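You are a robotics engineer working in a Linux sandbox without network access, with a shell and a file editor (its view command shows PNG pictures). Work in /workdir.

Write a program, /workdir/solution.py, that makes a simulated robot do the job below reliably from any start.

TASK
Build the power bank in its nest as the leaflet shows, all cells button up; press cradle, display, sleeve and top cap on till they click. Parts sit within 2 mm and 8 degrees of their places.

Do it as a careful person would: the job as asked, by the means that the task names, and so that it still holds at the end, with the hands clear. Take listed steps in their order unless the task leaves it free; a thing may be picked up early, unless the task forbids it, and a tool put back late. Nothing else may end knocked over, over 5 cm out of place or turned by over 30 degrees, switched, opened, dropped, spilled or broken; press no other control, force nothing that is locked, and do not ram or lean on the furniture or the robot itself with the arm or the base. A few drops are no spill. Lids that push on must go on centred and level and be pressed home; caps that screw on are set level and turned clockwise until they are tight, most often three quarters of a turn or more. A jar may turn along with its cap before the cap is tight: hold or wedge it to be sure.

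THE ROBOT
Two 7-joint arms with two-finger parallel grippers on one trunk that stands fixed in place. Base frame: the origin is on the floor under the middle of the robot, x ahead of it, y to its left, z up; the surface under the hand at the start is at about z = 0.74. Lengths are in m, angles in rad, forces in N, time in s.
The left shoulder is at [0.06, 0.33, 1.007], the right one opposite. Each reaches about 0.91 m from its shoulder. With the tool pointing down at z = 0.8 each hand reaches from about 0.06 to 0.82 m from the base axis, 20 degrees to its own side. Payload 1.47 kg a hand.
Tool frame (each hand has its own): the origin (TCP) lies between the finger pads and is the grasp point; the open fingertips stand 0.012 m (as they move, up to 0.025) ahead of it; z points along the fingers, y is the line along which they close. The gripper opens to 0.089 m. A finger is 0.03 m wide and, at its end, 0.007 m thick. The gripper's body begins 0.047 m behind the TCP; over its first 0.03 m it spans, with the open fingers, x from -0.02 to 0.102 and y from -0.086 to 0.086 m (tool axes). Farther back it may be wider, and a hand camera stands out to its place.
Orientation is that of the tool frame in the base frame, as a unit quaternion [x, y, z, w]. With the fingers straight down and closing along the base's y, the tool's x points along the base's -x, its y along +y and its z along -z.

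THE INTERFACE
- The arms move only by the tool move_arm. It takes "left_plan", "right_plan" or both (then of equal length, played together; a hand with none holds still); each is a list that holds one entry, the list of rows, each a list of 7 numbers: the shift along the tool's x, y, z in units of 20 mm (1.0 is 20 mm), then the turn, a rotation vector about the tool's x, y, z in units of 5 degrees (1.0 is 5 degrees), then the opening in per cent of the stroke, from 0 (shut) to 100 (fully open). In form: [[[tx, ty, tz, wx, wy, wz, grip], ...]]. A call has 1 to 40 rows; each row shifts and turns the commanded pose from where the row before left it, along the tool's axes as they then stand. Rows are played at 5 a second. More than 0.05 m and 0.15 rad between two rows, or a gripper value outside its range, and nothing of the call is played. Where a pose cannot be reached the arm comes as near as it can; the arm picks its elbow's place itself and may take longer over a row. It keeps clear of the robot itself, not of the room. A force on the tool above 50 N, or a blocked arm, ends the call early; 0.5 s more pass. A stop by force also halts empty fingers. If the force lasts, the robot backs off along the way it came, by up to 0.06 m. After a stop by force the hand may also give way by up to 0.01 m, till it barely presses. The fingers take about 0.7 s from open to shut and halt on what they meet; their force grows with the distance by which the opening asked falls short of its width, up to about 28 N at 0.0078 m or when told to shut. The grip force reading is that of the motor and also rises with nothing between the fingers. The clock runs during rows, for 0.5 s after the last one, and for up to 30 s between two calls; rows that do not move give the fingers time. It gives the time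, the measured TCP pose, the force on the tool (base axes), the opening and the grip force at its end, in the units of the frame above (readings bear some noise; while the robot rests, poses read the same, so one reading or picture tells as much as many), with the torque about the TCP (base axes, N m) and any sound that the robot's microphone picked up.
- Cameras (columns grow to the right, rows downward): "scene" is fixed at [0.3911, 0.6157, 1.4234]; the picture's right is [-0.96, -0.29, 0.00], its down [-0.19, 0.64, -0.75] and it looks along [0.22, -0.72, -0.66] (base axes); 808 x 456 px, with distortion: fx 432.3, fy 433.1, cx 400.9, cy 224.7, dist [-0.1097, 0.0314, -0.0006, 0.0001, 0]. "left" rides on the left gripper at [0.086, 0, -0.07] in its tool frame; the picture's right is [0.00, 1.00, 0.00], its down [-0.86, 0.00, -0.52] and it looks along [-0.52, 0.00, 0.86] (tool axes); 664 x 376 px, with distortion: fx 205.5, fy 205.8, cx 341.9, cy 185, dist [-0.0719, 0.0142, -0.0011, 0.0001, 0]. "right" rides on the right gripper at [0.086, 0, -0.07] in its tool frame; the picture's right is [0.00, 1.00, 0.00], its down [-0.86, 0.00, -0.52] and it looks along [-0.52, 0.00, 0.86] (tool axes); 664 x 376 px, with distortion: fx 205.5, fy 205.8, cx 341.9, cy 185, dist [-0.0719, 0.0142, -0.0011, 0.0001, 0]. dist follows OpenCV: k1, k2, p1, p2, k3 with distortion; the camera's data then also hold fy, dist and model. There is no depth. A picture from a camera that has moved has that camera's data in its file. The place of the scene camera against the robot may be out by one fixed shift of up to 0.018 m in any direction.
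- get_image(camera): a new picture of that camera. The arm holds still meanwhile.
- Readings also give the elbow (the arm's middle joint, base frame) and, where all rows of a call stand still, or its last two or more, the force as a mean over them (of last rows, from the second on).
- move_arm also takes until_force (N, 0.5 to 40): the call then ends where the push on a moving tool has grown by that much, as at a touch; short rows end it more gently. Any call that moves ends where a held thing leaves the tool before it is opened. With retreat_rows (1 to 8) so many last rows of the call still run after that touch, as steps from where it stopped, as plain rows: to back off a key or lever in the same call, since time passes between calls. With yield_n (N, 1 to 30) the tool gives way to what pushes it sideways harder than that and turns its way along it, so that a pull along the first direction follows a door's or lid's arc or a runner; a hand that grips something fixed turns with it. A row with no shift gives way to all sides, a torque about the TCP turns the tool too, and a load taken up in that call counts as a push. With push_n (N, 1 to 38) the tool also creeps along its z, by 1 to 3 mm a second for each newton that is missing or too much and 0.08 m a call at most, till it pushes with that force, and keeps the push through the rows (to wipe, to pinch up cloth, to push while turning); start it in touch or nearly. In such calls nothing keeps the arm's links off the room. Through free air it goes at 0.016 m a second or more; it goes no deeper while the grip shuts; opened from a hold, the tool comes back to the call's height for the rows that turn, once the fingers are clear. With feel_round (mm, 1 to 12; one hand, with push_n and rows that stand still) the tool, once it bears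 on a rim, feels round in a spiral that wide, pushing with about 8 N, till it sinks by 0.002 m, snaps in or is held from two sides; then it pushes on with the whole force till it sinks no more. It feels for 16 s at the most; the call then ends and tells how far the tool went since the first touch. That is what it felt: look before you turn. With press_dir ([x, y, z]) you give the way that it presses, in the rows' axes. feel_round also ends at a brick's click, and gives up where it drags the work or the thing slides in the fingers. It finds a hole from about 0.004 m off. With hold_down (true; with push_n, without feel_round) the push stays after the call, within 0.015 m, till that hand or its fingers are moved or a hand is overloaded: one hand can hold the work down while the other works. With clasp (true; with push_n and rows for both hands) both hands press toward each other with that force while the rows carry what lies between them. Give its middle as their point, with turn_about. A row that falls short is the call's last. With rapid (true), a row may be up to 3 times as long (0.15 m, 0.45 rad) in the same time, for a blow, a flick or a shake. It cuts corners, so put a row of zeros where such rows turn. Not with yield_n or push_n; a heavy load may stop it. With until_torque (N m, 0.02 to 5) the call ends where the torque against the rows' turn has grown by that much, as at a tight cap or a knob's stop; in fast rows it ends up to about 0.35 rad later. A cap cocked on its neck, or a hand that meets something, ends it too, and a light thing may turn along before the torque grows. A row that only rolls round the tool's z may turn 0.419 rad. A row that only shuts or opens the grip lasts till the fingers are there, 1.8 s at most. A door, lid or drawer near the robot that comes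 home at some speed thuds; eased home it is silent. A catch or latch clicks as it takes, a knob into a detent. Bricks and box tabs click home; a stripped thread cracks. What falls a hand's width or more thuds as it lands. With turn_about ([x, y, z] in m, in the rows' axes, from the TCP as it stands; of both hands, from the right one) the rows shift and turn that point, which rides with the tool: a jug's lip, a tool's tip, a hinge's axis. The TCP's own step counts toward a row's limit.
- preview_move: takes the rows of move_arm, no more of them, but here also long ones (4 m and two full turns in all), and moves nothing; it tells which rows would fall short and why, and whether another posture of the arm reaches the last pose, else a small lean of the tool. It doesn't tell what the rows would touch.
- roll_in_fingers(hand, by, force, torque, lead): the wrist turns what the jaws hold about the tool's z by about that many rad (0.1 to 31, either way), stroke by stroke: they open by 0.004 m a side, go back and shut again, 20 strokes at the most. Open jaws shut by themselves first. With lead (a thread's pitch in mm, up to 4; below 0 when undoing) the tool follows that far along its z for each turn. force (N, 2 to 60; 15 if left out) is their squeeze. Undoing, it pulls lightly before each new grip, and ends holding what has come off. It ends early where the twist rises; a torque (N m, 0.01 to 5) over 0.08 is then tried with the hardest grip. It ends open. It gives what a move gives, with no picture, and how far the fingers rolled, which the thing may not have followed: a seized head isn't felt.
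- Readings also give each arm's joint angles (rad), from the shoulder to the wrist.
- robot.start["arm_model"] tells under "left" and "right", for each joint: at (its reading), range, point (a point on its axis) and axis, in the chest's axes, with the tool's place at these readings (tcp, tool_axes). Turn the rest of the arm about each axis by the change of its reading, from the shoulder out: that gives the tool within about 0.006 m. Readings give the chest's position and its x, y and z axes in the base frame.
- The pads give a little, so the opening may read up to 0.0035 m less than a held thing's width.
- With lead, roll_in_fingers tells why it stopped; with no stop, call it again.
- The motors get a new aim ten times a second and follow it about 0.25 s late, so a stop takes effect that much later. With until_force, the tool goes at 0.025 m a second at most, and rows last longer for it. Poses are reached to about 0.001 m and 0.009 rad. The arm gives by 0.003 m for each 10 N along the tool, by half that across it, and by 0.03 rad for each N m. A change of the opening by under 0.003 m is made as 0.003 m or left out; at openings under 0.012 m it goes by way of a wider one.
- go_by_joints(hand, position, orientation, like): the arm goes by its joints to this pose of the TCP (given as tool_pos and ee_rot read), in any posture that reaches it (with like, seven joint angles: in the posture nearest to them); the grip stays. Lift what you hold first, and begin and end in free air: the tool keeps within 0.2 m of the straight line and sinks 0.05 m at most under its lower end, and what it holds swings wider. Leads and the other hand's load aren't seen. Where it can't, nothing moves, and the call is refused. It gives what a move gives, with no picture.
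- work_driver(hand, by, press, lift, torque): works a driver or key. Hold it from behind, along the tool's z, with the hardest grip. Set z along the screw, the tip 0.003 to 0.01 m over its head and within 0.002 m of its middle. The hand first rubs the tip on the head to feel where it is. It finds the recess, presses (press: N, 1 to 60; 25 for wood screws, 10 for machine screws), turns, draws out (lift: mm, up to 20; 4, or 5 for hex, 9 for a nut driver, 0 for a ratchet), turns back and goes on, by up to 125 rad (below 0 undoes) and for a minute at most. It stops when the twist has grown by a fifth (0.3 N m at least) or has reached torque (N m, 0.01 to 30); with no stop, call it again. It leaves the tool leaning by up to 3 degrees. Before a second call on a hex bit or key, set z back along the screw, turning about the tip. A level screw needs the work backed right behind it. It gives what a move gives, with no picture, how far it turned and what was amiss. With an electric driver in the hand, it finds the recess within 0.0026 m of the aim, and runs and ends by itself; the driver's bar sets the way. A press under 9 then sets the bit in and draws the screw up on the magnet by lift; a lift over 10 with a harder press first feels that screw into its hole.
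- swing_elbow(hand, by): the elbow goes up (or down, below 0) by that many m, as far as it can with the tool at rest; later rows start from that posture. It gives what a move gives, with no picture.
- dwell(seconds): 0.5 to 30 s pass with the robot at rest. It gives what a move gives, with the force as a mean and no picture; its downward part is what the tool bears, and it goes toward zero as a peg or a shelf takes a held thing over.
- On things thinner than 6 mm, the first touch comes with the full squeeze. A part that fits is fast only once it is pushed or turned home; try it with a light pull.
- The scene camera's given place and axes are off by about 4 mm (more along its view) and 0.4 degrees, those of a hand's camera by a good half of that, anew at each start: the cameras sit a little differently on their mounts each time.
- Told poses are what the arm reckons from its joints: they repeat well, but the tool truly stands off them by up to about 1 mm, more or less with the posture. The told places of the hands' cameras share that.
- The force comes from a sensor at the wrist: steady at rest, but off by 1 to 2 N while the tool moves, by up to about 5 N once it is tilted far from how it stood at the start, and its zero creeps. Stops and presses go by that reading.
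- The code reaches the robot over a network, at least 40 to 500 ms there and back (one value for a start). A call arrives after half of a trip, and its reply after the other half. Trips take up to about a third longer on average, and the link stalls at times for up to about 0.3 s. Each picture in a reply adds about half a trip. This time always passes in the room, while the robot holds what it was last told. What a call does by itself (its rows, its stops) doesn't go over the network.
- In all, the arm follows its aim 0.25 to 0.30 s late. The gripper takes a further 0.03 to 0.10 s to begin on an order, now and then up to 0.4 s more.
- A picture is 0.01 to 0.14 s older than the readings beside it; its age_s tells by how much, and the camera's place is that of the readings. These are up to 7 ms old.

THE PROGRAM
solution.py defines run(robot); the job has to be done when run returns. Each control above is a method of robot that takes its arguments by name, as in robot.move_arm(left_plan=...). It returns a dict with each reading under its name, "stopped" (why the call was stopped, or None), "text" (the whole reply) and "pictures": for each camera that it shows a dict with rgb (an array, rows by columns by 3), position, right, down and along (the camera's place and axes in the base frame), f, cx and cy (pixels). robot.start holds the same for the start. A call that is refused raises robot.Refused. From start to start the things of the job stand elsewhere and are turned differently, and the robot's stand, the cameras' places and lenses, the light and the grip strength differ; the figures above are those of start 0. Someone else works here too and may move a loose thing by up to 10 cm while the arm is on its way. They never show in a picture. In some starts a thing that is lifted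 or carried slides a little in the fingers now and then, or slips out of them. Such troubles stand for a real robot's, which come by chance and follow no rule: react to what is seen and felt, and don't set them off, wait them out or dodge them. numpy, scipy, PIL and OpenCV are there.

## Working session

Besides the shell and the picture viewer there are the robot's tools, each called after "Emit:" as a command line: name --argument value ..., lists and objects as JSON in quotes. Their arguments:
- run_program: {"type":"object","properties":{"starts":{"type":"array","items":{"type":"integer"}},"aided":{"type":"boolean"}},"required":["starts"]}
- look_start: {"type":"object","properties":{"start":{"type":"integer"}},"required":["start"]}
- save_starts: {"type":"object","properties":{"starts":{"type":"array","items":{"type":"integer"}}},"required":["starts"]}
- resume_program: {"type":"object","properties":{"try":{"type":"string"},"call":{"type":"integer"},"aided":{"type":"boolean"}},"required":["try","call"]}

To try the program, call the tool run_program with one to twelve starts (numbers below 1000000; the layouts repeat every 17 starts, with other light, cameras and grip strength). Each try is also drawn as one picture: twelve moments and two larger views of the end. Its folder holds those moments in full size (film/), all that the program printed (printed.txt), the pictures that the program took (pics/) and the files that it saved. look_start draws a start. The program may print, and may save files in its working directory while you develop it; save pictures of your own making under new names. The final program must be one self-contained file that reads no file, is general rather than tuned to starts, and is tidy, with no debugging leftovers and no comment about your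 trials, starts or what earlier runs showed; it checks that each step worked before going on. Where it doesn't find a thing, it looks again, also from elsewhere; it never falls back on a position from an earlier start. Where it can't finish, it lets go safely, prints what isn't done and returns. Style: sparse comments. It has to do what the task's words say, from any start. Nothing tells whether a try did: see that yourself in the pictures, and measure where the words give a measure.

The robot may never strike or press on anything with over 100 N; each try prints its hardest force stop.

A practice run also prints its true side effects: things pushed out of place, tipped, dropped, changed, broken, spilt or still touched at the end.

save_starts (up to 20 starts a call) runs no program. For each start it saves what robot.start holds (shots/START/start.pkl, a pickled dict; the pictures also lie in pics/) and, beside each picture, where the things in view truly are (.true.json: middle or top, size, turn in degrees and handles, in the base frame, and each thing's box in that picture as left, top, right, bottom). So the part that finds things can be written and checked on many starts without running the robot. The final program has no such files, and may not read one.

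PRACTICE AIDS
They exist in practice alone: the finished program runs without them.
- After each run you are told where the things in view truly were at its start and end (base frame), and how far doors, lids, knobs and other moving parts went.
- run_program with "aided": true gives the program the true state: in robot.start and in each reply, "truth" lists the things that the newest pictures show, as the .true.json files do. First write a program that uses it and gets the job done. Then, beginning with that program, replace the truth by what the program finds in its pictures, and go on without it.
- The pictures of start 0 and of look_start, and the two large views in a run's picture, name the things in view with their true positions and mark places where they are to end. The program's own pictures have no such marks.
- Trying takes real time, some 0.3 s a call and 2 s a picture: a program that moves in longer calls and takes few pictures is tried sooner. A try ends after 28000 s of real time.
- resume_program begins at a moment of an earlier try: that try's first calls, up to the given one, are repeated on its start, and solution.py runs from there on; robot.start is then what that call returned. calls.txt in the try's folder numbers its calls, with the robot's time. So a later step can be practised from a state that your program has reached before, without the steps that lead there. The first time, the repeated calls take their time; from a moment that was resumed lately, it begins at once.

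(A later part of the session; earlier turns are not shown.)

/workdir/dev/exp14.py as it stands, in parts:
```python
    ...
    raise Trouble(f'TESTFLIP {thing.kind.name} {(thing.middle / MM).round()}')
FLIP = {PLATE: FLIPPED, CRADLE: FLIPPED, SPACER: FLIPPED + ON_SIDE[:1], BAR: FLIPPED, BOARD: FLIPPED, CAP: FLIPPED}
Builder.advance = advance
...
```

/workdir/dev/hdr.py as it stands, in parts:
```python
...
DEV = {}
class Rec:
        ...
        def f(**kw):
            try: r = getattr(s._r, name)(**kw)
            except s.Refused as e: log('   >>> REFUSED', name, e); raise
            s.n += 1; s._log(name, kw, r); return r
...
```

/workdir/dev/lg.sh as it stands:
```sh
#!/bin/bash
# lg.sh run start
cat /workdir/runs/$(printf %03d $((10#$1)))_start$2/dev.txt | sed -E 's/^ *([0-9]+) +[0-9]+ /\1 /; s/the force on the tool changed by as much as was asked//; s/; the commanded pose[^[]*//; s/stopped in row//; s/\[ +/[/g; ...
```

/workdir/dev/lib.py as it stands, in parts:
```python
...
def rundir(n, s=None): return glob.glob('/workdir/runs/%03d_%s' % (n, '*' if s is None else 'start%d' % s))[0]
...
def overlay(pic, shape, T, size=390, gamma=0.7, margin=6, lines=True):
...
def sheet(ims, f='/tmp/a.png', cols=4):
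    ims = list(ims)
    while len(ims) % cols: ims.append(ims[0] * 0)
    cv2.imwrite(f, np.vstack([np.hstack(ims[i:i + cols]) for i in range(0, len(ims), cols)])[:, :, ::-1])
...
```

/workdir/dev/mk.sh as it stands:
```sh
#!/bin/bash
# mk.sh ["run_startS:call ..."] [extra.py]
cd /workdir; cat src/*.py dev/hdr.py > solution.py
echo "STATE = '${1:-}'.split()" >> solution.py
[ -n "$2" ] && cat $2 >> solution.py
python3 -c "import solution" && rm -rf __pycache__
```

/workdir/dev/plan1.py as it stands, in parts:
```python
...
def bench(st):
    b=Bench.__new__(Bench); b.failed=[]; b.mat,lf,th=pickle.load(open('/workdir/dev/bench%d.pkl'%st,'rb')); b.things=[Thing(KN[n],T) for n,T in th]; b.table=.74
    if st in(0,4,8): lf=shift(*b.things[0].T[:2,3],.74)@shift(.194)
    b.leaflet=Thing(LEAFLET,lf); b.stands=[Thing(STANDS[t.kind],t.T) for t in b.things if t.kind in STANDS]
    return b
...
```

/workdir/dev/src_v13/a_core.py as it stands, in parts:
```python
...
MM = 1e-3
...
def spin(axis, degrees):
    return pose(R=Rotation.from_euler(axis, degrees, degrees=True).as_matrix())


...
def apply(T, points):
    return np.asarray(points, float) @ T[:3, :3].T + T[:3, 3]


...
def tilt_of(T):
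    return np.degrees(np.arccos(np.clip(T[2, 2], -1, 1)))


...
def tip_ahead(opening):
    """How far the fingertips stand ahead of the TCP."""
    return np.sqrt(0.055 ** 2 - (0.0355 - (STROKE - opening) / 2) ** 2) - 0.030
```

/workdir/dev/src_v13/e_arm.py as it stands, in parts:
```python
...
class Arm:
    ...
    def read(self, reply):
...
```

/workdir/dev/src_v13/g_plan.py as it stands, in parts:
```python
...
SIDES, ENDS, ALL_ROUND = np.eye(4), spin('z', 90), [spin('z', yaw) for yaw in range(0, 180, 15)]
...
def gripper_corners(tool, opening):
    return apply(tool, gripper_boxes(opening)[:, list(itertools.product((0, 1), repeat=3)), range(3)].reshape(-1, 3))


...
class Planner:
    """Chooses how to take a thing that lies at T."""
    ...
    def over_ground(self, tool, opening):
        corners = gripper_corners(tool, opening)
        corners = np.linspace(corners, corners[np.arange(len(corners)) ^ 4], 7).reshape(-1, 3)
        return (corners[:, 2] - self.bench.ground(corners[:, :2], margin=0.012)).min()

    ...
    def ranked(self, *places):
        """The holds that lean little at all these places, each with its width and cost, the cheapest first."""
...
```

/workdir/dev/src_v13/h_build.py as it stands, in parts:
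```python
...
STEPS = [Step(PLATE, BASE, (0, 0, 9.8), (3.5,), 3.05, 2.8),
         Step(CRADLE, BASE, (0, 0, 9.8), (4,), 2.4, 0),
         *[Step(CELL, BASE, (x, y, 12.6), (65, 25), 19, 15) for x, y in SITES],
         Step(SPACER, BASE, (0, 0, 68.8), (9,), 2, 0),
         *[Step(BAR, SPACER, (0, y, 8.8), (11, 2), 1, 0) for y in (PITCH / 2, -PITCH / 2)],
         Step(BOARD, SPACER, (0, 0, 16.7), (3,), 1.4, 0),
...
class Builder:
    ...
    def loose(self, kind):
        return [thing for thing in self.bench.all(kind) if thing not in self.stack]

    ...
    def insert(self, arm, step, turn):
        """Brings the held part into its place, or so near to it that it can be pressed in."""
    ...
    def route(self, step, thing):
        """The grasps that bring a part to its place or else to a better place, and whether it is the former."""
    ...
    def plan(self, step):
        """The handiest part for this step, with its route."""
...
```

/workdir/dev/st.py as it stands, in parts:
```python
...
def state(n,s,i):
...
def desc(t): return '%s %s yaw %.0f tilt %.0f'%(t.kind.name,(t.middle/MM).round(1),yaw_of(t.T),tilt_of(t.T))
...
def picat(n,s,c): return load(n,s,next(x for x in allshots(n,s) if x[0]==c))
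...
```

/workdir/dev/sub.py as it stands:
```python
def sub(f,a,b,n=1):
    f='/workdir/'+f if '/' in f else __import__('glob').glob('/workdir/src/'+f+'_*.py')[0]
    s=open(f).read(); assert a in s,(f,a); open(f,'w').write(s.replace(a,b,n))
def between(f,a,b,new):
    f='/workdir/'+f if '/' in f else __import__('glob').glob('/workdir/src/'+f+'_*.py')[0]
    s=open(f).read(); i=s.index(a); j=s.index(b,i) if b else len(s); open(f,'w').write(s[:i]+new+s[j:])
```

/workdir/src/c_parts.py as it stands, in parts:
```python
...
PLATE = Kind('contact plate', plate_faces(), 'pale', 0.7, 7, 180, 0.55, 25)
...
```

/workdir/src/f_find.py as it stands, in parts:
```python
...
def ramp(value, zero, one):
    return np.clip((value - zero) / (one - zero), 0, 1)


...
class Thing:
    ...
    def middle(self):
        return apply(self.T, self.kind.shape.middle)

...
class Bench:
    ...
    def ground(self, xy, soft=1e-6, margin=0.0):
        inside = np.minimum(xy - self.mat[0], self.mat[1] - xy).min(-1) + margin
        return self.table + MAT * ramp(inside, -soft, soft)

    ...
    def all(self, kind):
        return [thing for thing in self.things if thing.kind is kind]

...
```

```bash
cd /workdir; cat src/g_plan.py
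```

```text
# ---------------------------------------------------------------- choosing grasps

PITCHES = (0, 10, 20, 30, 45, 60, 90, 120, 135, 150, 180)
HEADINGS = np.array([(1, 0), (2, 1), (1, 1), (1, 2), (0, 1), (-1, 2), (-1, 1), (-2, 1)])
STANDOFF = shift(-0.04, 0, -0.09)
SIDES, ENDS, ALL_ROUND = np.eye(4), spin('z', 90), [spin('z', yaw) for yaw in range(0, 180, 15)]

# Where the jaws may close along y (mm): frame, half length, lowest and highest z, width, depth of a good bite, cost.
# The fingertips must reach past the edges of thin parts, hence the lowest z under these.
PINCHES = {
    PLATE: [(SIDES, 39, -1.8, 1, 38.4, 2.8, 0), (ENDS, 19, -1.8, 1, 79, 2.8, 3)],
    CRADLE: [(SIDES, 41, 0, 28, 42.3, 12, 0), (ENDS, 21, 0, 28, 83, 12, 4)],
    CELL: [(frame, 0, 0, 64.2, 18.4, 12, 0) for frame in ALL_ROUND]
          + [(frame @ shift(z=0.0326) @ spin('x', 90), 3, -3, 3, 65.3, 6, 12) for frame in (SIDES, ENDS)],
    SPACER: [(SIDES, 41, 0, 10.4, 42.3, 8, 0), (ENDS, 20, 0, 10.4, 83, 8, 4)],
    BAR: [(SIDES, 7, 1, 7.6, 2.1, 4.8, 0), (ENDS, 5, -2, 1.2, 78.3, 3.2, 15)],
    BOARD: [(SIDES, 38, -4, 1.7, 36.8, 5.7, 0), (shift(-0.026), 7, 4, 11.8, 22.7, 7, 9)],
    DISPLAY: [(SIDES, 12, 0, 9.5, 14, 6, 0), (ENDS, 7, 0, 9.5, 24, 6, 0.2)],
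    BUTTON: [(frame, 0, 0, 10, 8.7, 6.5, 0) for frame in ALL_ROUND],
    SLEEVE: [(SIDES, 43, 0, 82, 46.8, 20, 0), (shift(z=0.041) @ spin('x', 90), 43, -23, 23, 82, 15, 4)]
            + [(shift(x) @ ENDS, 22, 0, 82, 1.8, 9, 30) for x in (-0.0429, 0.0429)],
    CAP: [(SIDES, 43, 4, 13, 46.8, 7, 0)],
}


@functools.cache
def holds(kind):
    """Ways to hold a kind: tool poses in its frame, jaw widths, and costs that favour a deep, central bite."""
    found = []
    for frame, half, low, high, width, depth, price in PINCHES[kind]:
        x, level = (a.ravel() for a in np.meshgrid(np.arange(-half, half + 0.1), np.arange(high, low - 0.2, -0.1)))
        wanted = ((np.abs(x) < 14.5) & (level > high - depth)).sum()
        for pitch in {wrap(sign * p) for p in PITCHES for sign in (-1, 1)}:
            turn = downward((0, 0, 0), 0, pitch)
            z = high - level if kind in STANDS and low < 0 and abs(pitch) > 90 else level
            across, along = x * turn[0, 0] + z * turn[2, 0], x * turn[0, 2] + z * turn[2, 2]
            for middle in high * turn[2, 0] + np.arange(-100, 101, 1 if kind.small and pitch % 90 == 45 else 4):
                under = np.flatnonzero(np.abs(across - middle) < (14.5 if half else 12.5))
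                under = under[np.argsort(along[under])]
                for bite in (1, 0.7, 0.45):
                    touched = under[:int(bite * wanted)]
                    if len(touched) == int(bite * wanted):
                        cost = (price + 8 * (1 - bite) ** 2 + (x[touched].mean() / 12) ** 2
                                + ((across[touched].mean() - middle) / 12) ** 2)
                        tip = max(along[touched[-1]], along[touched[0]] + 2.7)
                        tool = frame @ turn @ shift(middle * MM, 0, tip * MM - tip_ahead(width * MM))
                        found += [(tool @ flip, width * MM, cost) for flip in (np.eye(4), np.diag([-1, -1, 1, 1]))]
    return [np.array(column) for column in zip(*found)]


@functools.cache
def gripper_boxes(opening):
    """Lowest and highest corners of boxes round the gripper, in the tool's frame."""
    y, tip = opening / 2 / MM, tip_ahead(opening) / MM
    jaw = [(14.5, y, y + 7, -38, 0), (16, y, y + 7, -38, -1.5), (8, y + 7, y + 14.2, -48, -7.8),
           (16, y + 2, y + 19, -55, -38), (16, y + 2, y + 31, -75, -43), (16, 13, y + 42, -80, -52)]
    boxes = [((-x, min(s * y0, s * y1), tip + z0), (x, max(s * y0, s * y1), tip + z1))
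             for x, y0, y1, z0, z1 in jaw for s in (-1, 1)]
    boxes += [((-22, -50, -77), (22, 50, -47)), ((-62, -50, -290), (68, 50, -75)), ((68, -22, -110), (118, 22, -58))]
    return np.array(boxes) * MM


def gripper_corners(tool, opening):
    return apply(tool, gripper_boxes(opening)[:, list(itertools.product((0, 1), repeat=3)), range(3)].reshape(-1, 3))


def clearance(tool, opening, points):
    boxes = gripper_boxes(opening)
    points = apply(inv(tool), points)
    points = points[((points > boxes.min((0, 1)) - 0.02) & (points < boxes.max((0, 1)) + 0.02)).all(1)][:, None]
    outside = np.maximum(boxes[:, 0] - points, points - boxes[:, 1]).clip(0)
    return np.sqrt(np.einsum('ijk,ijk->ij', outside, outside).min(initial=0.02 ** 2))


def apart(*grasps):
    """How near the grippers come to each other when they share a thing, at the most."""
    a, b = (grasp.hold[:3, :3].T for grasp in grasps)
    axes = np.r_[a, b, np.cross(a[:, None], b).reshape(-1, 3)]
    axes /= np.linalg.norm(axes, axis=1, keepdims=True) + 1e-6
    a, b = (np.r_[gripper_corners(grasp.hold, grasp.width), gripper_corners(grasp.hold, grasp.opening)]
            .reshape(-1, 8, 3) @ axes.T for grasp in grasps)
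    return np.maximum(a.min(1)[:, None] - b.max(1), b.min(1) - a.max(1)[:, None]).max(2).min()


def backed_off(tool, opening, kind, T):
    """The tool drawn back along its fingers until they are over the thing at T."""
    tips = gripper_corners(tool, opening)[:32, 2].min()
    return tool @ shift(z=(apply(T, kind.shape.corners)[:, 2].max() + 0.007 - tips) / tool[2, 2])


def still_suits(grasp, before, now):
    change = offsets(inv(before @ grasp.hold) @ now @ grasp.hold)
    return norm(change[:3]) < 6 and norm(change[3:]) < 10


def wrist_cost(joints):
    return 0.5 * (joints[6] / 2) ** 4 + 0.1 * joints[6] ** 2


def cost_of(grasps):
    return sum(grasp.cost for grasp in grasps) if grasps else np.inf


Grasp = collections.namedtuple('Grasp', 'cost arm hold width opening goal')


class Planner:
    """Chooses how to take a thing that lies at T."""

    def __init__(self, bench, arms, thing, T=None):
        self.bench, self.arms, self.thing, self.kind = bench, arms, thing, thing.kind
        self.T, self.ceiling, self.strains = thing.T if T is None else T, bench.ceiling(thing), {}
        others = [other for other in bench.things + [bench.leaflet] if other is not thing]
        others += [stand for stand in bench.stands if norm((stand.T - self.T)[:3, 3]) > 4 * MM]
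        self.points = dots_of(others)

    def over_ground(self, tool, opening):
        corners = gripper_corners(tool, opening)
        corners = np.linspace(corners, corners[np.arange(len(corners)) ^ 4], 7).reshape(-1, 3)
        return (corners[:, 2] - self.bench.ground(corners[:, :2], margin=0.012)).min()

    def crowding(self, T, hold, opening, least):
        """Cost of the gripper's way to the thing at T; infinite if it comes nearer to anything than `least`."""
        tool = T @ hold
        floor, away = self.over_ground(tool, opening), backed_off(tool, opening, self.kind, T)
        if (floor < 0.4 * MM or not self.bench.has_room_for(away)
                or clearance(hold, opening, dots(self.kind)) < 1.2 * MM):
            return np.inf
        points, room = self.points[np.abs(self.points - tool[:3, 3] + 0.08 * tool[:3, 2]).max(1) < 0.22], np.inf
        for stage in (tool, (tool + away) / 2, away, raised(away, 0.025)):
            room = min(room, clearance(stage, opening, points))
            if room < least:
                return np.inf
        return 4 * ramp(room, 6 * least, 0) ** 2 + 2 * ramp(floor, 3 * MM, 0) ** 2

    def strain(self, arm, T, hold):
        """Cost of the arm's posture at a hold, and high enough over it to carry the thing."""
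        tool = T @ hold
        key = arm, *np.round(tool[:3] * (20, 20, 20, 100)).flat
        if key not in self.strains:
            rise = self.ceiling - apply(T, self.kind.shape.corners)[:, 2].min()
            across = -arm.side * (tool[1, 3] - 0.15 * tool[1, 2])
            joints = arm.chain.solve(raised(tool, max(rise, 0) + 0.015)) if across < 0.17 else None
            failed = sum(norm(offsets(inv(other) @ tool)) < 25 for other in self.bench.failed)
            self.strains[key] = np.inf if joints is None or arm.chain.solve(tool) is None else (
                wrist_cost(joints) + 0.3 * joints[4] ** 2 + ramp(across, -0.15, 0.15) + failed ** 3)
        return self.strains[key]

    def ranked(self, *places):
        """The holds that lean little at all these places, each with its width and cost, the cheapest first."""
        poses, widths, costs = holds(self.kind)
        for place in places:
            lean = np.degrees(np.arccos(np.clip(-poses[:, :3, 2] @ place[2, :3], -1, 1)))
            costs = np.where((lean < 62) & (np.abs(poses[:, :3, 1] @ place[2, :3]) < 0.7),
                             costs + (lean / (22 if place is self.T else 18)) ** 2 + 5 * (lean > 52), np.inf)
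        return [(poses[i], widths[i], costs[i]) for i in np.argsort(costs) if costs[i] < np.inf]

    def squeeze(self, hold, width):
        """Cost of getting the open jaws round the thing where it lies, and their opening."""
        if self.over_ground(self.T @ hold, width) < -MM:
            return np.inf, STROKE
        openings = min(width + 0.011, STROKE), min(width + 0.005, STROKE)
        return min((self.crowding(self.T, hold, opening, 1.5 * MM) + 0.7 * i, opening)
                   for i, opening in enumerate(openings))

    def best(self, goals, drop=0.0):
        """A cheap grasp that brings the thing to one of the goals, which all have the same side up."""
        best = Grasp(np.inf, *[None] * 5)
        for tried, (hold, width, cost) in enumerate(self.ranked(self.T, goals[0]) if goals else ()):
            if cost + 0.7 + tried / 400 >= best.cost:
                break
            if cost + 0.3 + min(self.strain(arm, self.T, hold) for arm in self.arms) >= best.cost:
                continue
            squeeze, opening = self.squeeze(hold, width)
            for arm, goal in itertools.product(self.arms, goals):
                total = cost + squeeze + self.strain(arm, self.T, hold)
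                total += self.strain(arm, goal, hold) if total < best.cost else 0
                total += self.crowding(raised(goal, drop), hold, width + 0.004, 0.4 * MM) if total < best.cost else 0
                if total < best.cost:
                    best = Grasp(total, arm, hold, width, opening, goal)
        return [best] if best.arm else []

    def lay(self, places):
        """A grasp that lays the thing down. A small one may have to be let go a little over its place, since the
        fingers' corners stand out beyond it."""
        return self.best(places) or self.best(places * int(self.kind.small), 0.02)

    def takings(self):
        """Grasps of the thing where it is, whatever becomes of it."""
        for arm in self.arms:
            if arm.load is self.thing:
                return [Grasp(0, arm, inv(arm.held), arm.width, min(arm.width + 0.006, STROKE), None)]
        found = []
        for hold, width, cost in self.ranked(self.T):
            if len(found) < 250 and min(self.strain(arm, self.T, hold) for arm in self.arms) < np.inf:
                squeeze, opening = self.squeeze(hold, width)
                grasps = [Grasp(cost + squeeze + self.strain(arm, self.T, hold), arm, hold, width, opening, None)
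                          for arm in self.arms]
                found += [grasp for grasp in grasps if grasp.cost < np.inf]
        return sorted(found, key=lambda grasp: grasp.cost)

    def meeting(self, first, second):
        """Cost and pose of the thing in the air where both hands can hold it."""
        key = first.arm, *np.round(np.r_[first.hold[:3, :3], second.hold[:3, :3]], 2).flat
        if key not in self.strains:
            line = unit(first.hold[:3, 2] - second.hold[:3, 2]) * second.arm.side
            turn = pose(R=Rotation.align_vectors([(0, 1, 0)], [line])[0].as_matrix())
            options = []
            for roll in range(0, 360, 30):
                T = shift(0.43, 0, self.ceiling) @ spin('y', roll) @ turn @ pose(-self.kind.shape.middle)
                lowest = min(gripper_corners(T @ grasp.hold, grasp.opening)[:, 2].min() for grasp in (first, second))
                rise = 0.03 + self.ceiling - lowest
                T, cost = raised(T, rise), 10 * rise
                for grasp, back in itertools.product((first, second), (np.eye(4), STANDOFF)):
                    joints = grasp.arm.chain.solve(T @ grasp.hold @ back) if cost < np.inf else None
                    cost += np.inf if joints is None else wrist_cost(joints) / 2 + 3 * max((T @ grasp.hold)[2, 2], 0)
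                options.append((cost, T))
            self.strains[key] = min(options, key=lambda option: option[0])
        return self.strains[key]

    def relay(self, goals, drop=0.0):
        """Two grasps that bring the thing to one of the goals by passing it from hand to hand."""
        firsts, best, limit = self.takings(), [], np.inf
        for hold, width, cost in self.ranked(goals[0])[:200] if firsts and goals else ():
            cost += 2 * min(cost, 3)
            for arm in self.arms if cost + firsts[0].cost + 2 < limit else ():
                extra, i = min((self.strain(arm, goal, hold)
                                + self.crowding(raised(goal, drop), hold, width + 0.004, 0.4 * MM), i)
                               for i, goal in enumerate(goals))
                second = Grasp(cost + extra, arm, hold, width, min(width + 0.011, STROKE), goals[i])
                for first in firsts:
                    facing = -first.hold[:3, 2] @ hold[:3, 2]
                    total = first.cost + second.cost + 2 * (1 - facing)
                    if first.arm is arm or facing < -0.1 or total + 1 >= limit or (room := apart(first, second)) < MM:
                        continue
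                    strain, meeting = self.meeting(first, second)
                    total += strain + 5 * ramp(room, 6 * MM, 0) ** 2
                    if total < limit:
                        best, limit = [first._replace(cost=total - second.cost, goal=meeting), second], total
        return best

    def handiest(self, places):
        """Of places where the thing lies on its side, a few with its top outward and room for a slanting hand."""
        places, upright = sorted(places, key=lambda T: -T[1, 2] * np.sign(T[1, 3])), self.free_places(np.eye(4))
        roomy = (T for T in places[:28] if Planner(self.bench, self.arms, self.thing, T).lay(upright[:12]))
        return list(itertools.islice(roomy, 3 * self.kind.small)) or places[:4]

    def shuffle(self):
        """A grasp that at least brings the thing to an open place: upright, or else where it can be stood up next."""
        now = self.T[2, :3]
        sides = [*np.eye(3)[:2], *-np.eye(3)[:2]] if self.kind.period else [unit(now * (1, 1, 0) + 1e-9)]
        best, limit = [], np.inf
        for up in (UP, *sides, -UP):
            size = self.kind.size
            steady = np.abs(up) @ size < 4 * size.min() or abs(up[2]) == 1
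            if steady and up @ now > -0.6 and 40 * (1 - up[2]) < limit:
                places = self.free_places(pose(R=Rotation.align_vectors([UP], [up])[0].as_matrix()))
                grasps = self.lay(places if abs(up[2]) == 1 else self.handiest(places))
                if cost_of(grasps) + 40 * (1 - up[2]) < limit:
                    best, limit = grasps, cost_of(grasps) + 40 * (1 - up[2])
        return best

    def slide_way(self):
        """Ends of the straight legs on which the plate can be slid lengthwise, round other things, till it stands
        out over the mat's near edge."""
        area, pitch = AREA[::2, ::2], 2 * GRID
        spots = np.round((self.points[:, :2] - area[0, 0]) / pitch).astype(int).clip(0, np.array(area.shape[1::-1]) - 1)
        heights = np.zeros(area.shape[:2])
        np.maximum.at(heights, (spots[:, 1], spots[:, 0]), self.points[:, 2] - self.bench.table - MAT)
        near = (np.arange(-26, 27) + 1j * np.arange(-26, 27)[:, None]) * pitch

        def hits(heading, *boxes):
            local = near / complex(*unit(heading))
            return sum(cv2.filter2D(1.0 * (heights > z), -1, 1.0 * (abs(local.real) < x) * (abs(local.imag) < y))
                       for x, y, z in np.multiply(boxes, MM))

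        off = self.bench.ground(area, margin=-3 * MM) == self.bench.table
        tolls = 1 + 200 * off + np.array([hits(step, (46, 24, 1), (80, 22, 33), (80, 70, 70)) for step in HEADINGS])
        goals, costs = ~off & (area[..., 0] < self.bench.mat[0, 0] + 3 * MM + pitch), np.full(tolls.shape, 1e6)
        costs[0, goals] = (10 * tolls[0] + hits((1, 0), (55, 45, 1), (70, 70, 30)))[goals]
        for _ in range(120):
            slid = [[norm(step) * toll + np.roll(cost, -side * step, (1, 0))
                     for step, toll, cost in zip(HEADINGS, tolls, costs)] for side in (-1, 1)]
            options = np.array([costs, *slid, *(6 * tolls + np.roll(costs, -side, 0) for side in (-1, 1))])
            costs = options.min(0)
        yaws, way, turns = np.degrees(np.arctan2(*HEADINGS.T[::-1])), {}, 0
        k = np.abs(wrap(yaws - yaw_of(self.T), 180)).argmin()
        spot = np.round((self.T[:2, 3] - area[0, 0]) / pitch).astype(int)
        for _ in range(120):
            option = 1 + options[1:, k, spot[1], spot[0]].argmin()
            if options[option, k, spot[1], spot[0]] > costs[k, spot[1], spot[0]] + 1e-3:
                break
            if option > 2:
                k, turns = (k + 2 * option - 7) % len(HEADINGS), turns + 1
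            else:
                spot += (2 * option - 3) * HEADINGS[k]
                way[turns] = shift(*area[spot[1], spot[0]]) @ spin('z', yaws[k])
        way[turns] = shift(*area[spot[1], spot[0]]) @ spin('z', yaws[k])
        return list(way.values())

    def free_places(self, rest):
        """Poses on bare parts of the mat that are easy to reach, with the given side up."""
        size = np.abs(rest[:3, :3]) @ self.kind.size
        if not self.kind.period and abs(rest[2, 2]) < 0.1:
            size[2] = self.kind.size[0]
        radius = norm(size[:2]) / 2
        spots = np.array(list(itertools.product(*(np.arange(a + radius + 0.005, b - radius, 0.01)
                                                  for a, b in self.bench.mat.T))))
        room = cKDTree(self.points[:, :2]).query(spots)[0] - radius
        worth = np.minimum(room, 0.04) - 0.1 * np.linalg.norm(spots - (0.52, self.T[1, 3] / 2), axis=1)
        worth[(room < 0.004) | (spots[:, 0] > 0.69)] = -np.inf
        if abs(self.T[1, 3]) > 0.15 or len(self.arms) == 1:
            worth[spots[:, 1] * (self.arms[0].side if len(self.arms) == 1 else np.sign(self.T[1, 3])) < -0.1] = -np.inf
        places = []
        while len(places) < 48 and worth.max() > -np.inf:
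            spot = spots[worth.argmax()]
            worth[np.linalg.norm(spots - spot, axis=1) < 0.06] = -np.inf
            middle = shift(*spot, self.bench.table + MAT + size[2] / 2)
            places += [middle @ spin('z', yaw) @ rest @ pose(-self.kind.shape.middle) for yaw in range(0, 360, 30)]
        return places

    def free_stands(self):
        others = [other for other in self.bench.all(self.kind) if other is not self.thing]
        return [stand.T @ spin('z', yaw) for stand in self.bench.stands for yaw in (0, 180)
                if stand.kind is STANDS.get(self.kind) and all(norm(t.middle - stand.middle) > 0.015 for t in others)]
```

```bash
cd /workdir; cat > /tmp/c4.py <<'E'
import sys; sys.path.insert(0,'/workdir/dev')
from st import *
B=state(56,137,104); print(B.bench.mat, B.bench.table); t,=B.bench.all(PLATE); print(desc(t)); print(apply(t.T,PLATE.shape.corners)/MM)
ims=[]
for c in (109,111,113):
    try: p=picat(56,137,c)
    except StopIteration: continue
    print([x for x in p.truth if 'plate' in x['name']])
    ims.append(overlay(p,PLATE.shape,t.T,size=600,gamma=0.8,margin=30,lines=False))
sheet(ims,cols=3)
for c,name,kw,r in read(rundir(56,137)):
    if 113<=c<=117: print(c,name,str(kw)[:300],r.get('right_tool_pos'),r.get('right_opening'),r.get('right_contact_force'),r.get('stopped'))
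print([tip_ahead(o) for o in (.089,.084,.079,.07,.05,.038)])
E
python3 /tmp/c4.py
```

```text
[[ 0.442 -0.324]
 [ 0.738  0.352]] 0.7398405460477272
contact plate [416.6  74.1 743.5] yaw -104 tilt 175
[[444.812 107.57  747.629]
 [445.104 107.574 744.122]
 [407.762 117.185 744.558]
 [408.054 117.189 741.05 ]
 [425.106  31.087 745.912]
 [425.398  31.09  742.404]
 [388.056  40.701 742.841]
 [388.348  40.705 739.333]]
[{'name': 'contact plate', 'centre': [0.417, 0.074, 0.744], 'size': [0.079, 0.038, 0.003], 'yaw': 76.0, 'tilt': 174, 'foot_top_z': [0.739, 0.748]}]
[{'name': 'contact plate', 'centre': [0.417, 0.074, 0.744], 'size': [0.079, 0.038, 0.003], 'yaw': 76.0, 'tilt': 174, 'foot_top_z': [0.739, 0.748]}]
[{'name': 'contact plate', 'centre': [0.417, 0.074, 0.744], 'size': [0.079, 0.038, 0.003], 'yaw': 76.0, 'tilt': 174, 'foot_top_z': [0.739, 0.748]}]
113 get_image {'camera': 'right'} None None None None
114 move_arm {'right_plan': [[[0.0, 0.0, 0.172327, -0.0, -0.0, -0.0, 100.0], [0.0, -0.0, 0.172327, -0.0, -0.0, -0.0, 100.0], [0.0, -0.0, 0.172327, -0.0, -0.0, -0.0, 100.0], [0.0, 0.0, 0.172327, -0.0, -0.0, -0.0, 100.0]]], 'until_force': 5} [0.4002, 0.0773, 0.7577] 0.0888 [0.1, -0.4, 0.0] None
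115 move_arm {'right_plan': [[[-0.00291, 0.001087, 0.031509, -0.0, -0.0, -0.0, 100.0]]]} [0.4001, 0.0771, 0.7565] 0.0888 [-0.1, -0.4, 0.2] None
116 move_arm {'right_plan': [[[0.0, -0.0, -0.0, -0.0, 0.0, -0.0, 78.828829], [0.0, -0.0, -0.0, -0.0, 0.0, -0.0, 78.828829]]]} [0.4005, 0.0771, 0.7604] 0.0713 [-1.9, -3.6, 8.2] None
117 move_arm {'right_plan': [[[0.0, -0.0, -0.0, -0.0, 0.0, -0.0, 100.0], [0.0, -0.0, -0.0, -0.0, 0.0, -0.0, 100.0], [0.00291, -0.001087, -0.720816, 0.0, 0.0, -0.0, 100.0]]]} [0.3979, 0.0776, 0.7709] 0.0888 [0.0, -0.5, -0.1] None
[np.float64(0.01192421734510974), np.float64(0.013924822139651287), np.float64(0.0157016411083891), np.float64(0.018412704944053684), np.float64(0.022590778659380965), np.float64(0.02406468348191821)]
```

View /tmp/a.png

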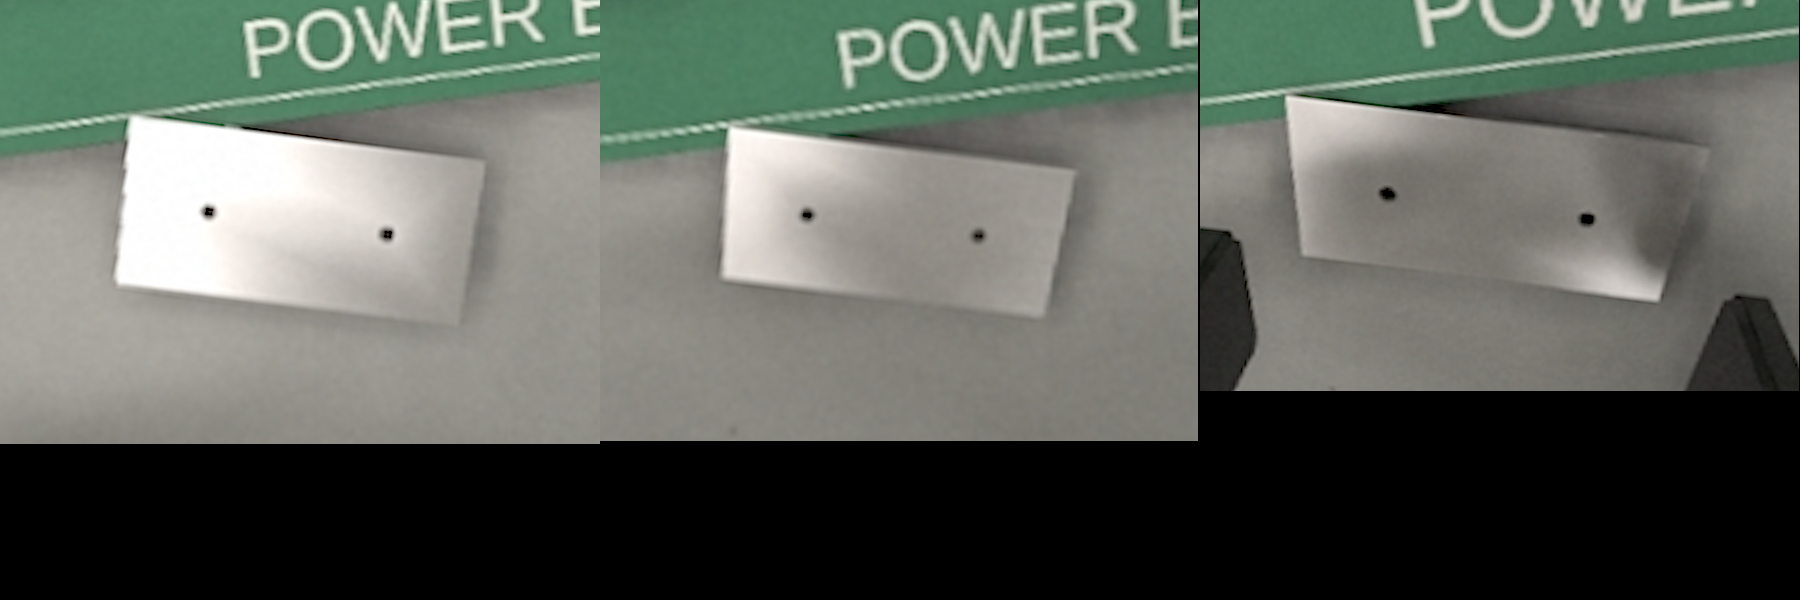

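```bash
cd /workdir; grep -n "over_ground" src/*.py; python3 - <<'E'
import sys; sys.path.insert(0,'/workdir/dev')
from sub import *
sub('g',"""    def over_ground(self, tool, opening):
""","""    def over_ground(self, tool, opening, margin=0.003):
""")
sub('g',"self.bench.ground(corners[:, :2], margin=0.012)).min()","self.bench.ground(corners[:, :2], margin=margin)).min()")
sub('g',"""        return 4 * ramp(room, 6 * least, 0) ** 2 + 2 * ramp(floor, 3 * MM, 0) ** 2
""","""        brink = self.over_ground(tool, opening, 0.012)
        return 4 * ramp(room, 6 * least, 0) ** 2 + 2 * ramp(brink, 3 * MM, 0) ** 2 + 7 * (brink < 0.4 * MM)
""")
sub('g',"(ENDS, 19, -1.8, 1, 79, 2.8, 3)]","(ENDS, 19, -1.8, 1, 79, 2.8, 12)]")
E
cat > /tmp/c5.py <<'E'
import sys; sys.path.insert(0,'/workdir/dev')
from st import *
for c in (104,150,196,244,290,376,421):
    B=state(56,137,c); t,=B.bench.all(PLATE); t0=time.time()
    g,d=B.route(STEPS[0],t)
    print(c,desc(t),round(time.time()-t0,1),[(x.arm.hand,round(x.cost,1),(x.hold[:3,3]/MM).round(),round(x.width/MM),round(x.opening/MM),round(180-tilt_of(T@x.hold))) for x,T in zip(g,(t.T,g[-1].goal if g else None))])
E
python3 /tmp/c5.py
```

```text
src/g_plan.py:119:    def over_ground(self, tool, opening):
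src/g_plan.py:127:        floor, away = self.over_ground(tool, opening), backed_off(tool, opening, self.kind, T)
src/g_plan.py:162:        if self.over_ground(self.T @ hold, width) < -MM:
104 contact plate [416.6  74.1 743.5] yaw -104 tilt 175 2.2 [('right', np.float64(15.1), array([  0.,   4., -13.]), 79, 89, 5), ('left', np.float64(0.2), array([-0.,  0., 22.]), 38, 49, 0)]
150 contact plate [417.8  78.1 743.4] yaw -104 tilt 175 1.8 [('right', np.float64(17.0), array([  0.,   8., -13.]), 79, 89, 5), ('left', np.float64(0.2), array([-0.,  0., 22.]), 38, 49, 0)]
196 contact plate [416.   69.4 743.5] yaw -104 tilt 175 1.9 [('right', np.float64(16.3), array([  0.,   4., -13.]), 79, 89, 5), ('left', np.float64(0.2), array([-0.,  0., 22.]), 38, 49, 0)]
244 contact plate [418.1  74.2 743.5] yaw 76 tilt 175 1.5 [('right', np.float64(17.9), array([ -0.,  -8., -13.]), 79, 89, 5), ('left', np.float64(0.2), array([-0.,  0., 22.]), 38, 49, 0)]
290 contact plate [418.6  80.7 743.6] yaw -103 tilt 175 1.8 [('right', np.float64(24.3), array([  0.,   8., -13.]), 79, 89, 5), ('left', np.float64(0.2), array([-0.,  0., 22.]), 38, 49, 0)]
376 contact plate [419.6  88.2 743.2] yaw -101 tilt 175 1.5 [('right', np.float64(25.5), array([  0.,   4., -13.]), 79, 89, 5), ('left', np.float64(0.2), array([-0.,  0., 22.]), 38, 49, 0)]
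421 contact plate [420.2  95.2 743.4] yaw -100 tilt 175 2.0 [('right', np.float64(16.5), array([  0.,   4., -13.]), 79, 89, 5), ('left', np.float64(0.2), array([-0.,  0., 22.]), 38, 49, 0)]
```

```bash
cd /workdir; python3 - <<'E'
import sys; sys.path.insert(0,'/workdir/dev')
from sub import *
sub('g',"(ENDS, 19, -1.8, 1, 79, 2.8, 12)],","""(ENDS, 19, -1.8, 1, 79, 2.8, 15)]
           + [(spin('x', roll), 39, -3.4, 1, 38.3, 4.4, 3) for roll in (-5, 5)],""")
E
sed -i 's/(x.hold\[:3,3\]\/MM).round(),/(x.hold[:3,3]\/MM).round(1),round(float(Planner(B.bench,B.arms,t).over_ground(T@x.hold,x.width))\/MM,1),/; s/round(x.cost,1)/round(float(x.cost),1)/' /tmp/c5.py; python3 /tmp/c5.py
```

```text
104 contact plate [416.6  74.1 743.5] yaw -104 tilt 175 4.0 [('right', 18.1, array([  0. ,   4. , -12.9]), 0.0, 79, 89, 5), ('left', 0.2, array([-0. ,  0. , 22.2]), 6.2, 38, 49, 0)]
150 contact plate [417.8  78.1 743.4] yaw -104 tilt 175 3.6 [('right', 20.0, array([  0.,   8., -13.]), -0.0, 79, 89, 5), ('left', 0.2, array([-0. ,  0. , 22.2]), 6.2, 38, 49, 0)]
196 contact plate [416.   69.4 743.5] yaw -104 tilt 175 3.7 [('right', 19.3, array([  0. ,   4. , -12.9]), 0.5, 79, 89, 5), ('left', 0.2, array([-0. ,  0. , 22.2]), 6.2, 38, 49, 0)]
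244 contact plate [418.1  74.2 743.5] yaw 76 tilt 175 3.6 [('right', 20.9, array([ -0.,  -8., -13.]), 0.2, 79, 89, 5), ('left', 0.2, array([-0. ,  0. , 22.2]), 6.2, 38, 49, 0)]
290 contact plate [418.6  80.7 743.6] yaw -103 tilt 175 3.5 [('right', 27.3, array([  0.,   8., -13.]), 0.3, 79, 89, 5), ('left', 0.2, array([-0. ,  0. , 22.2]), 6.2, 38, 49, 0)]
376 contact plate [419.6  88.2 743.2] yaw -101 tilt 175 3.3 [('right', 28.5, array([  0.,   4., -13.]), -0.6, 79, 89, 5), ('left', 0.2, array([-0. ,  0. , 22.2]), 6.2, 38, 49, 0)]
421 contact plate [420.2  95.2 743.4] yaw -100 tilt 175 3.8 [('right', 19.5, array([  0. ,   4. , -12.9]), -0.5, 79, 89, 5), ('left', 0.2, array([-0. ,  0. , 22.2]), 6.2, 38, 49, 0)]
```

```bash
cd /workdir; cat > /tmp/c6.py <<'E'
import sys; sys.path.insert(0,'/workdir/dev')
from st import *
for c in (104,196):
    B=state(56,137,c); t,=B.bench.all(PLATE); P=Planner(B.bench,B.arms,t); R=[]
    for h,w,cost in P.ranked(t.T):
        if w<.05:
            tool=t.T@h
            R.append((round(P.over_ground(tool,w+.005)/MM,1),round(P.over_ground(tool,w+.005,-.1)/MM,1),round(cost,1),(h[:3,3]/MM).round(1),round(180-tilt_of(tool)),round(np.degrees(tool[2,1]),1),round(gripper_corners(tool,w+.005)[:16,0].max()/MM),round(gripper_corners(tool,w+.005)[48:64,0].max()/MM)))
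    for r in sorted(R,key=lambda r:-r[0])[:10]: print(*r)
    print()
    for r in sorted(R,key=lambda r:max(r[-2:]))[:10]: print(*r)
    print()
E
python3 /tmp/c6.py
```

```text
0.4 0.4 13.2 [ 40.   -1.7 -19.9] 1 -0.4 438 450
0.4 0.4 13.2 [ 40.   -1.7 -19.9] 1 0.4 438 450
-0.2 -0.2 9.1 [ 36.    0.  -21.3] 5 4.6 439 448
-0.2 -0.2 9.1 [ 36.    0.  -21.3] 5 -4.6 439 448
-0.3 -0.3 10.2 [ 40.    0.  -21.3] 5 4.6 438 447
-0.3 -0.3 10.2 [ 40.    0.  -21.3] 5 -4.6 438 447
-0.5 1.5 10.2 [-40.    0.  -21.3] 5 4.6 458 467
-0.5 1.5 10.2 [-40.    0.  -21.3] 5 -4.6 458 467
-0.6 1.4 9.1 [-36.    0.  -21.3] 5 -4.6 457 466
-0.6 1.4 9.1 [-36.    0.  -21.3] 5 4.6 457 466

-15.2 -15.2 17.6 [ 46.7   1.  -11.7] 47 9.5 438 438
-32.2 -32.2 17.6 [ 46.7   1.  -11.7] 47 -9.5 438 438
-18.1 -18.1 17.7 [49.5  0.8 -8.9] 47 9.5 438 438
-35.1 -35.1 17.7 [49.5  0.8 -8.9] 47 -9.5 438 438
-20.9 -20.9 18.0 [52.3  0.5 -6. ] 47 9.5 437 438
-38.0 -38.0 18.0 [52.3  0.5 -6. ] 47 -9.5 437 438
-65.5 -65.5 25.9 [48.4  0.7 -8.4] 62 -9.5 438 438
-16.4 -16.4 25.9 [48.4  0.7 -8.4] 62 9.5 438 438
-19.8 -19.8 25.9 [50.4  0.4 -5. ] 62 9.5 438 438
-69.0 -69.0 25.9 [50.4  0.4 -5. ] 62 -9.5 438 438

1.7 1.7 12.1 [ 36.   -1.8 -20.8] 1 -0.6 439 451
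1.7 1.7 12.1 [ 36.   -1.8 -20.8] 1 0.6 439 451
0.8 0.8 13.2 [ 40.   -1.7 -19.9] 1 0.6 438 450
0.8 0.8 13.2 [ 40.   -1.7 -19.9] 1 -0.6 438 450
0.3 0.3 9.1 [ 36.    0.  -21.3] 5 4.4 439 448
0.3 0.3 9.1 [ 36.    0.  -21.3] 5 -4.4 439 448
0.2 0.2 10.2 [ 40.    0.  -21.3] 5 -4.4 438 447
0.2 0.2 10.2 [ 40.    0.  -21.3] 5 4.4 438 447
-0.7 1.4 10.2 [-40.    0.  -21.3] 5 4.4 457 466
-0.7 1.4 10.2 [-40.    0.  -21.3] 5 -4.4 457 466

-30.9 -30.9 17.5 [ 46.7   1.  -11.7] 47 -9.4 438 438
-14.8 -14.8 17.5 [ 46.7   1.  -11.7] 47 9.4 438 438
-33.7 -33.7 17.6 [49.5  0.8 -8.9] 47 -9.4 437 438
-17.6 -17.6 17.6 [49.5  0.8 -8.9] 47 9.4 437 438
-36.6 -36.6 17.9 [52.3  0.5 -6. ] 47 -9.4 437 438
-20.5 -20.5 17.9 [52.3  0.5 -6. ] 47 9.4 437 438
-16.0 -16.0 25.8 [48.4  0.7 -8.4] 61 9.4 437 438
-64.3 -64.3 25.8 [48.4  0.7 -8.4] 61 -9.4 437 438
-19.5 -19.5 25.8 [50.4  0.4 -5. ] 61 9.4 438 438
-67.8 -67.8 25.8 [50.4  0.4 -5. ] 61 -9.4 438 438
```

```bash
cd /workdir; ls runs | tr '\n' ' '; cat > /tmp/c7.py <<'E'
import sys; sys.path.insert(0,'/workdir/dev')
from st import *
from multiprocessing import Pool
import re
NEW=Planner.over_ground
def job(a):
    n,s,c=a
    B=state(n,s,c); step=STEPS[len(B.stack)-1]
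    near=[t for t in B.loose(step.kind) if np.minimum(t.middle[:2]-B.bench.mat[0],B.bench.mat[1]-t.middle[:2]).min()<.06]
    if not near: return
    out=[]
    for old in (True,False):
        Planner.over_ground=(lambda self,tool,opening,margin=0: NEW(self,tool,opening,.012)) if old else NEW
        try:
            t,g,d=B.plan(step); out.append((d,[(x.arm.hand,round(float(x.cost),1),tuple((x.hold[:3,3]/MM).round()),round(x.width/MM)) for x in g]))
        except Trouble as e: out.append(str(e))
    return (n,s,c,desc(t),out) if out[0]!=out[1] else 'same'
jobs=[]
for d in sorted(glob.glob('/workdir/runs/046_*')+glob.glob('/workdir/runs/04[2-5]_*')):
    n,s=map(int,re.findall(r'\d+',os.path.basename(d)))
    jobs+=[(n,s,int(f[5:-4])) for f in os.listdir(d) if f.startswith('state')]
with Pool(2) as P: R=P.map(job,jobs,chunksize=4)
print(len(jobs),R.count('same'))
for r in R:
    if r and r!='same': print(r)
E
time timeout 560 python3 /tmp/c7.py
```

```text
002_start1 003_start2 004_start2 005_start2 006_start0 006_start1 006_start2 006_start3 006_start4 006_start5 006_start6 006_start7 006_start8 007_start10 007_start11 007_start12 007_start13 007_start14 007_start15 007_start16 007_start9 008_start2 009_start2 010_start2 011_start0 011_start1 011_start5 011_start6 012_start5 013_start5 014_start3 015_start0 015_start1 015_start10 015_start11 015_start2 015_start3 015_start4 015_start5 015_start6 015_start7 015_start8 015_start9 016_start11 016_start4 016_start6 017_start0 017_start10 017_start12 017_start13 017_start14 017_start15 017_start16 017_start2 017_start3 017_start4 017_start5 017_start8 018_start15 019_start15 020_start15 021_start10 022_start10 023_start15 024_start5 025_start17 025_start18 025_start19 025_start20 025_start21 025_start23 025_start24 025_start25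 025_start26 025_start28 025_start31 025_start33 026_start0 027_start18 028_start18 029_start34 029_start35 029_start36 029_start37 029_start38 029_start39 029_start40 029_start41 029_start42 029_start43 029_start45 029_start47 030_start18 031_start51 031_start52 031_start54 031_start55 031_start56 031_start58 031_start62 031_start63 031_start64 031_start65 031_start66 031_start67 032_start68 032_start69 032_start70 032_start71 032_start72 032_start73 032_start74 032_start75 032_start76 032_start77 032_start79 032_start80 033_start71 033_start75 033_start81 033_start82 033_start83 033_start84 033_start85 033_start86 033_start87 033_start88 033_start89 033_start90 034_start82 035_start82 036_start86 037_start87 038_start91 038_start92 040_start10 041_start10 042_start100 042_start101 042_start102 042_start103 042_start104 042_start93 042_start94 042_start95 042_start96 042_start97 042_start98 042_start99 043_start93 044_start93 045_start93 046_start105 046_start106 046_start107 046_start108 046_start109 046_start110 046_start111 046_start112 046_start113 046_start114 046_start115 046_start116 047_start82 048_start82 049_start82 050_start82 051_start82 052_start82 053_start117 053_start118 053_start119 053_start120 053_start121 053_start122 053_start123 053_start124 054_start123 055_start125 055_start126 055_start127 055_start128 055_start129 055_start130 055_start131 055_start132 055_start133 055_start134 055_start135 055_start136 056_start137 056_start138 056_start139 056_start140 489 365
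real	8m13.667s
user	15m48.207s
sys	0m0.408s
```

```bash
cd /workdir; cat > dev/exp15.py <<'E'
_advance = Builder.advance
def advance(self, step):
    if step.kind is not PLATE: raise RuntimeError('enough')
    return _advance(self, step)
Builder.advance = advance
DEV['max'] = 5
E
dev/mk.sh "056_start137:196" dev/exp15.py
```

```text
(no output)
```

Emit:
resume_program --try "056_start137" --call 196 --aided true

```text
start 137: the program ran to its end; ended at 643 s after 111 calls; force stops 0; side effects: none; picture: runs/057_start137/film.png
truly, at the start (base frame, m): contact plate middle [0.495, 0.145, 0.755], turned -90.0 degrees; lithium cell middle [0.621, -0.125, 0.778], turned 166.0 degrees; lithium cell middle [0.732, 0.035, 0.778], turned -177.0 degrees; lithium cell middle [0.568, -0.186, 0.778], turned -28.0 degrees; lithium cell middle [0.73, -0.246, 0.778], turned 179.0 degrees; lithium cell middle [0.729, -0.12, 0.778], turned 6.0 degrees; lithium cell middle [0.621, -0.05, 0.778], turned 30.0 degrees; lithium cell middle [0.61, -0.183, 0.778], turned 137.0 degrees; lithium cell middle [0.685, -0.253, 0.778], turned 20.0 degrees; cell spacer middle [0.671, 0.054, 0.756], turned -60.0 degrees; contact bar middle [0.485, 0.27, 0.758], turned -90.0 degrees; contact bar middle [0.53, 0.27, 0.758], turned -90.0 degrees; charging board middle [0.6, 0.27, 0.76], turned -90.0 degrees; power button cap middle [0.733, 0.192, 0.751], turned 35.0 degrees; cell cradle middle [0.65, 0.159, 0.76], turned 111.0 degrees; charge display middle [0.652, 0.362, 0.749], turned -114.0 degrees
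truly, at the end (base frame, m): contact plate middle [0.57, 0.015, 0.757], turned 90.0 degrees; lithium cell middle [0.621, -0.125, 0.778], turned 166.0 degrees; lithium cell middle [0.732, 0.035, 0.778], turned -177.0 degrees; lithium cell middle [0.568, -0.186, 0.778], turned -28.0 degrees; lithium cell middle [0.73, -0.246, 0.778], turned 179.0 degrees; lithium cell middle [0.729, -0.12, 0.778], turned 6.0 degrees; lithium cell middle [0.621, -0.05, 0.778], turned 30.0 degrees; lithium cell middle [0.61, -0.183, 0.778], turned 137.0 degrees; lithium cell middle [0.685, -0.253, 0.778], turned 20.0 degrees; cell spacer middle [0.671, 0.054, 0.756], turned -60.0 degrees; contact bar middle [0.485, 0.27, 0.758], turned -90.0 degrees; contact bar middle [0.53, 0.27, 0.758], turned -90.0 degrees; charging board middle [0.6, 0.27, 0.76], turned -90.0 degrees; power button cap middle [0.733, 0.192, 0.751], turned 35.0 degrees; cell cradle middle [0.65, 0.159, 0.76], turned 111.0 degrees; charge display middle [0.652, 0.362, 0.749], turned -114.0 degrees
the contact plate was missed; looking again
stopped: RuntimeError('enough')
not done: cradle, cell, cell, cell, cell, cell, cell, cell, cell, spacer, contact bar, contact bar, charging board, display, button, sleeve, top cap
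```

```bash
cd /workdir; W=135 dev/lg.sh 57 137 | head -50; sed -i 's/^FLIP = {PLATE: FLIPPED, /FLIP = {/; s/ BAR: FLIPPED,//' dev/exp14.py; tail -4 dev/exp14.py; dev/mk.sh "" dev/exp14.py
```

```text
196 == STEP 0 contact plate cpu 1
196 grasp right STAGE 19.3 [0. 4. -12.9] 5 79
196 grasp left STAGE 0.2 [-0. 0. 22.23] 0 38
203 sight contact plate 0.78 [0.3 -0.29 0.13 0.79 -1.63 0.19] [416.21 69.08 743.39] 174.2 2
205 last look 0.63 [-0.53 -1.21 0.12 0.13 0.52 -0.01]
205 BOTH 0.71 [-0.06 0.08 0.77 -0.2 -0.37 -0.02]
205 AGAIN 0.63 [-0.41 -0.99 -0.33 0.04 0.69 0.08]
208 gripped 70.4 [1.12 -1.38 -4.62] [-0.9 -2. 8.2]
209 TROUBLE the contact plate was missed
242 HUNT contact plate True 0.76 [417.91 75.28 741.91] 176 [417.71 75.16 743.29] 175.5
242 == STEP 0 contact plate cpu 22
242 grasp right STAGE 21.2 [0. 8. -13.] 5 79
242 grasp left STAGE 0.2 [-0. 0. 22.23] 0 38
249 sight contact plate 0.75 [0.03 0.02 0.12 1.2 -0.15 0.09] [417.73 75.13 743.17] 174.3 2
251 last look 0.67 [-0.41 -0.36 -0.05 0.2 -0.29 -0.3]
256 gripped 79.1 [0.07 -0.2 -1.26] [0. -0.4 2.5]
258 >>> REFUSED go_by_joints it found no way there; nothing moved
262 in hand contact plate [0.67 0.65 0.65 0.62 0.62 0.59 0.35 0.32] [0.38 0.01 -0. -0.06 -0.43 -0.11]
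266 offered 0.53 [-0.62 0.27 -0.82 0.55 -0.01 0.06] [0.9 -0.2 0.9]
268 offered 0.61 [-0.28 -0.06 0.49 0.65 0.47 0.16] [0.8 0.2 0.7]
270 gripped 38.4 [0.21 -0.1 0.32] [0.6 0.2 0.8]
270 taken True [0.6 0.2 0.8]
272 received 0.57 [0.12 -0.04 -0.27 -0.26 -0.63 0.07]
279 in hand contact plate [0.61 0.58 0.59 0.56 0.56 0.53 0.52 0.5] [0.17 -0.04 -0.04 -0.45 -0.03 0.]
281 set down [0.34 0.21 0.23] [0.7 -0.1 0.3]
282 == STEP 0 contact plate cpu 27
282 grasp left direct 1.5 [-0. 0. 22.23] 0 38
284 sight contact plate 0.78 [0.08 0.09 0.12 -0. -0. 0.23] [495.06 144.93 755.72] 0.0 1
286 last look 0.74 [0.75 -0.33 0.13 0.02 0.07 0.]
291 gripped 38.4 [0.07 -0.07 -0.34] [0.5 -0.3 0.2]
294 in hand contact plate [0.62 0.59 0.59 0.57 0.57 0.54 -0.7 -0.73] [0.32 -0.02 -0.03 -0.16 -0.51 0.09]
294 track base 0.77 [0.17 0.12 0.16 -0.02] [0.17 0.12 -0.02]
296 in hand contact plate [0.66 0.63 0.64 0.61 0.61 0.58 -0.54 -0.77] [0.01 0.06 -0.05 0.27 -0.12 0.04]
297 lower [0.22 0.01 2.2] [0.3 0.2 0.7]
300 track base 0.8 [0.16 -0.59 0.03 -0.05] [0.33 -0.48 -0.07]
300 inspect contact plate 0.77 [-0.31 0.28 -0.12 0.1 -0.84 0.19] 0.73
300 == STEP 1 cradle cpu 29
300 Traceback (most recent call last):
 File "solution.py", line 2306, in run
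 action()
 ~~~~~~^^
 File "solution.py", line 2294, in build
 if self.advance(step):
 ~~~~~~~~~~~~^^^^^^
 File "solution.py", line 2383, in advance
 if step.kind is not PLATE: raise RuntimeError('enough')
 ^^^^^^^^^^^^^^^^^^^^^^^^^^^^
RuntimeError: enough

306 END cpu 29
    raise Trouble(f'TESTFLIP {thing.kind.name} {(thing.middle / MM).round()}')
FLIP = {CRADLE: FLIPPED, SPACER: FLIPPED + ON_SIDE[:1], BOARD: FLIPPED, CAP: FLIPPED}
Builder.advance = advance
DEV['max'] = 16
```

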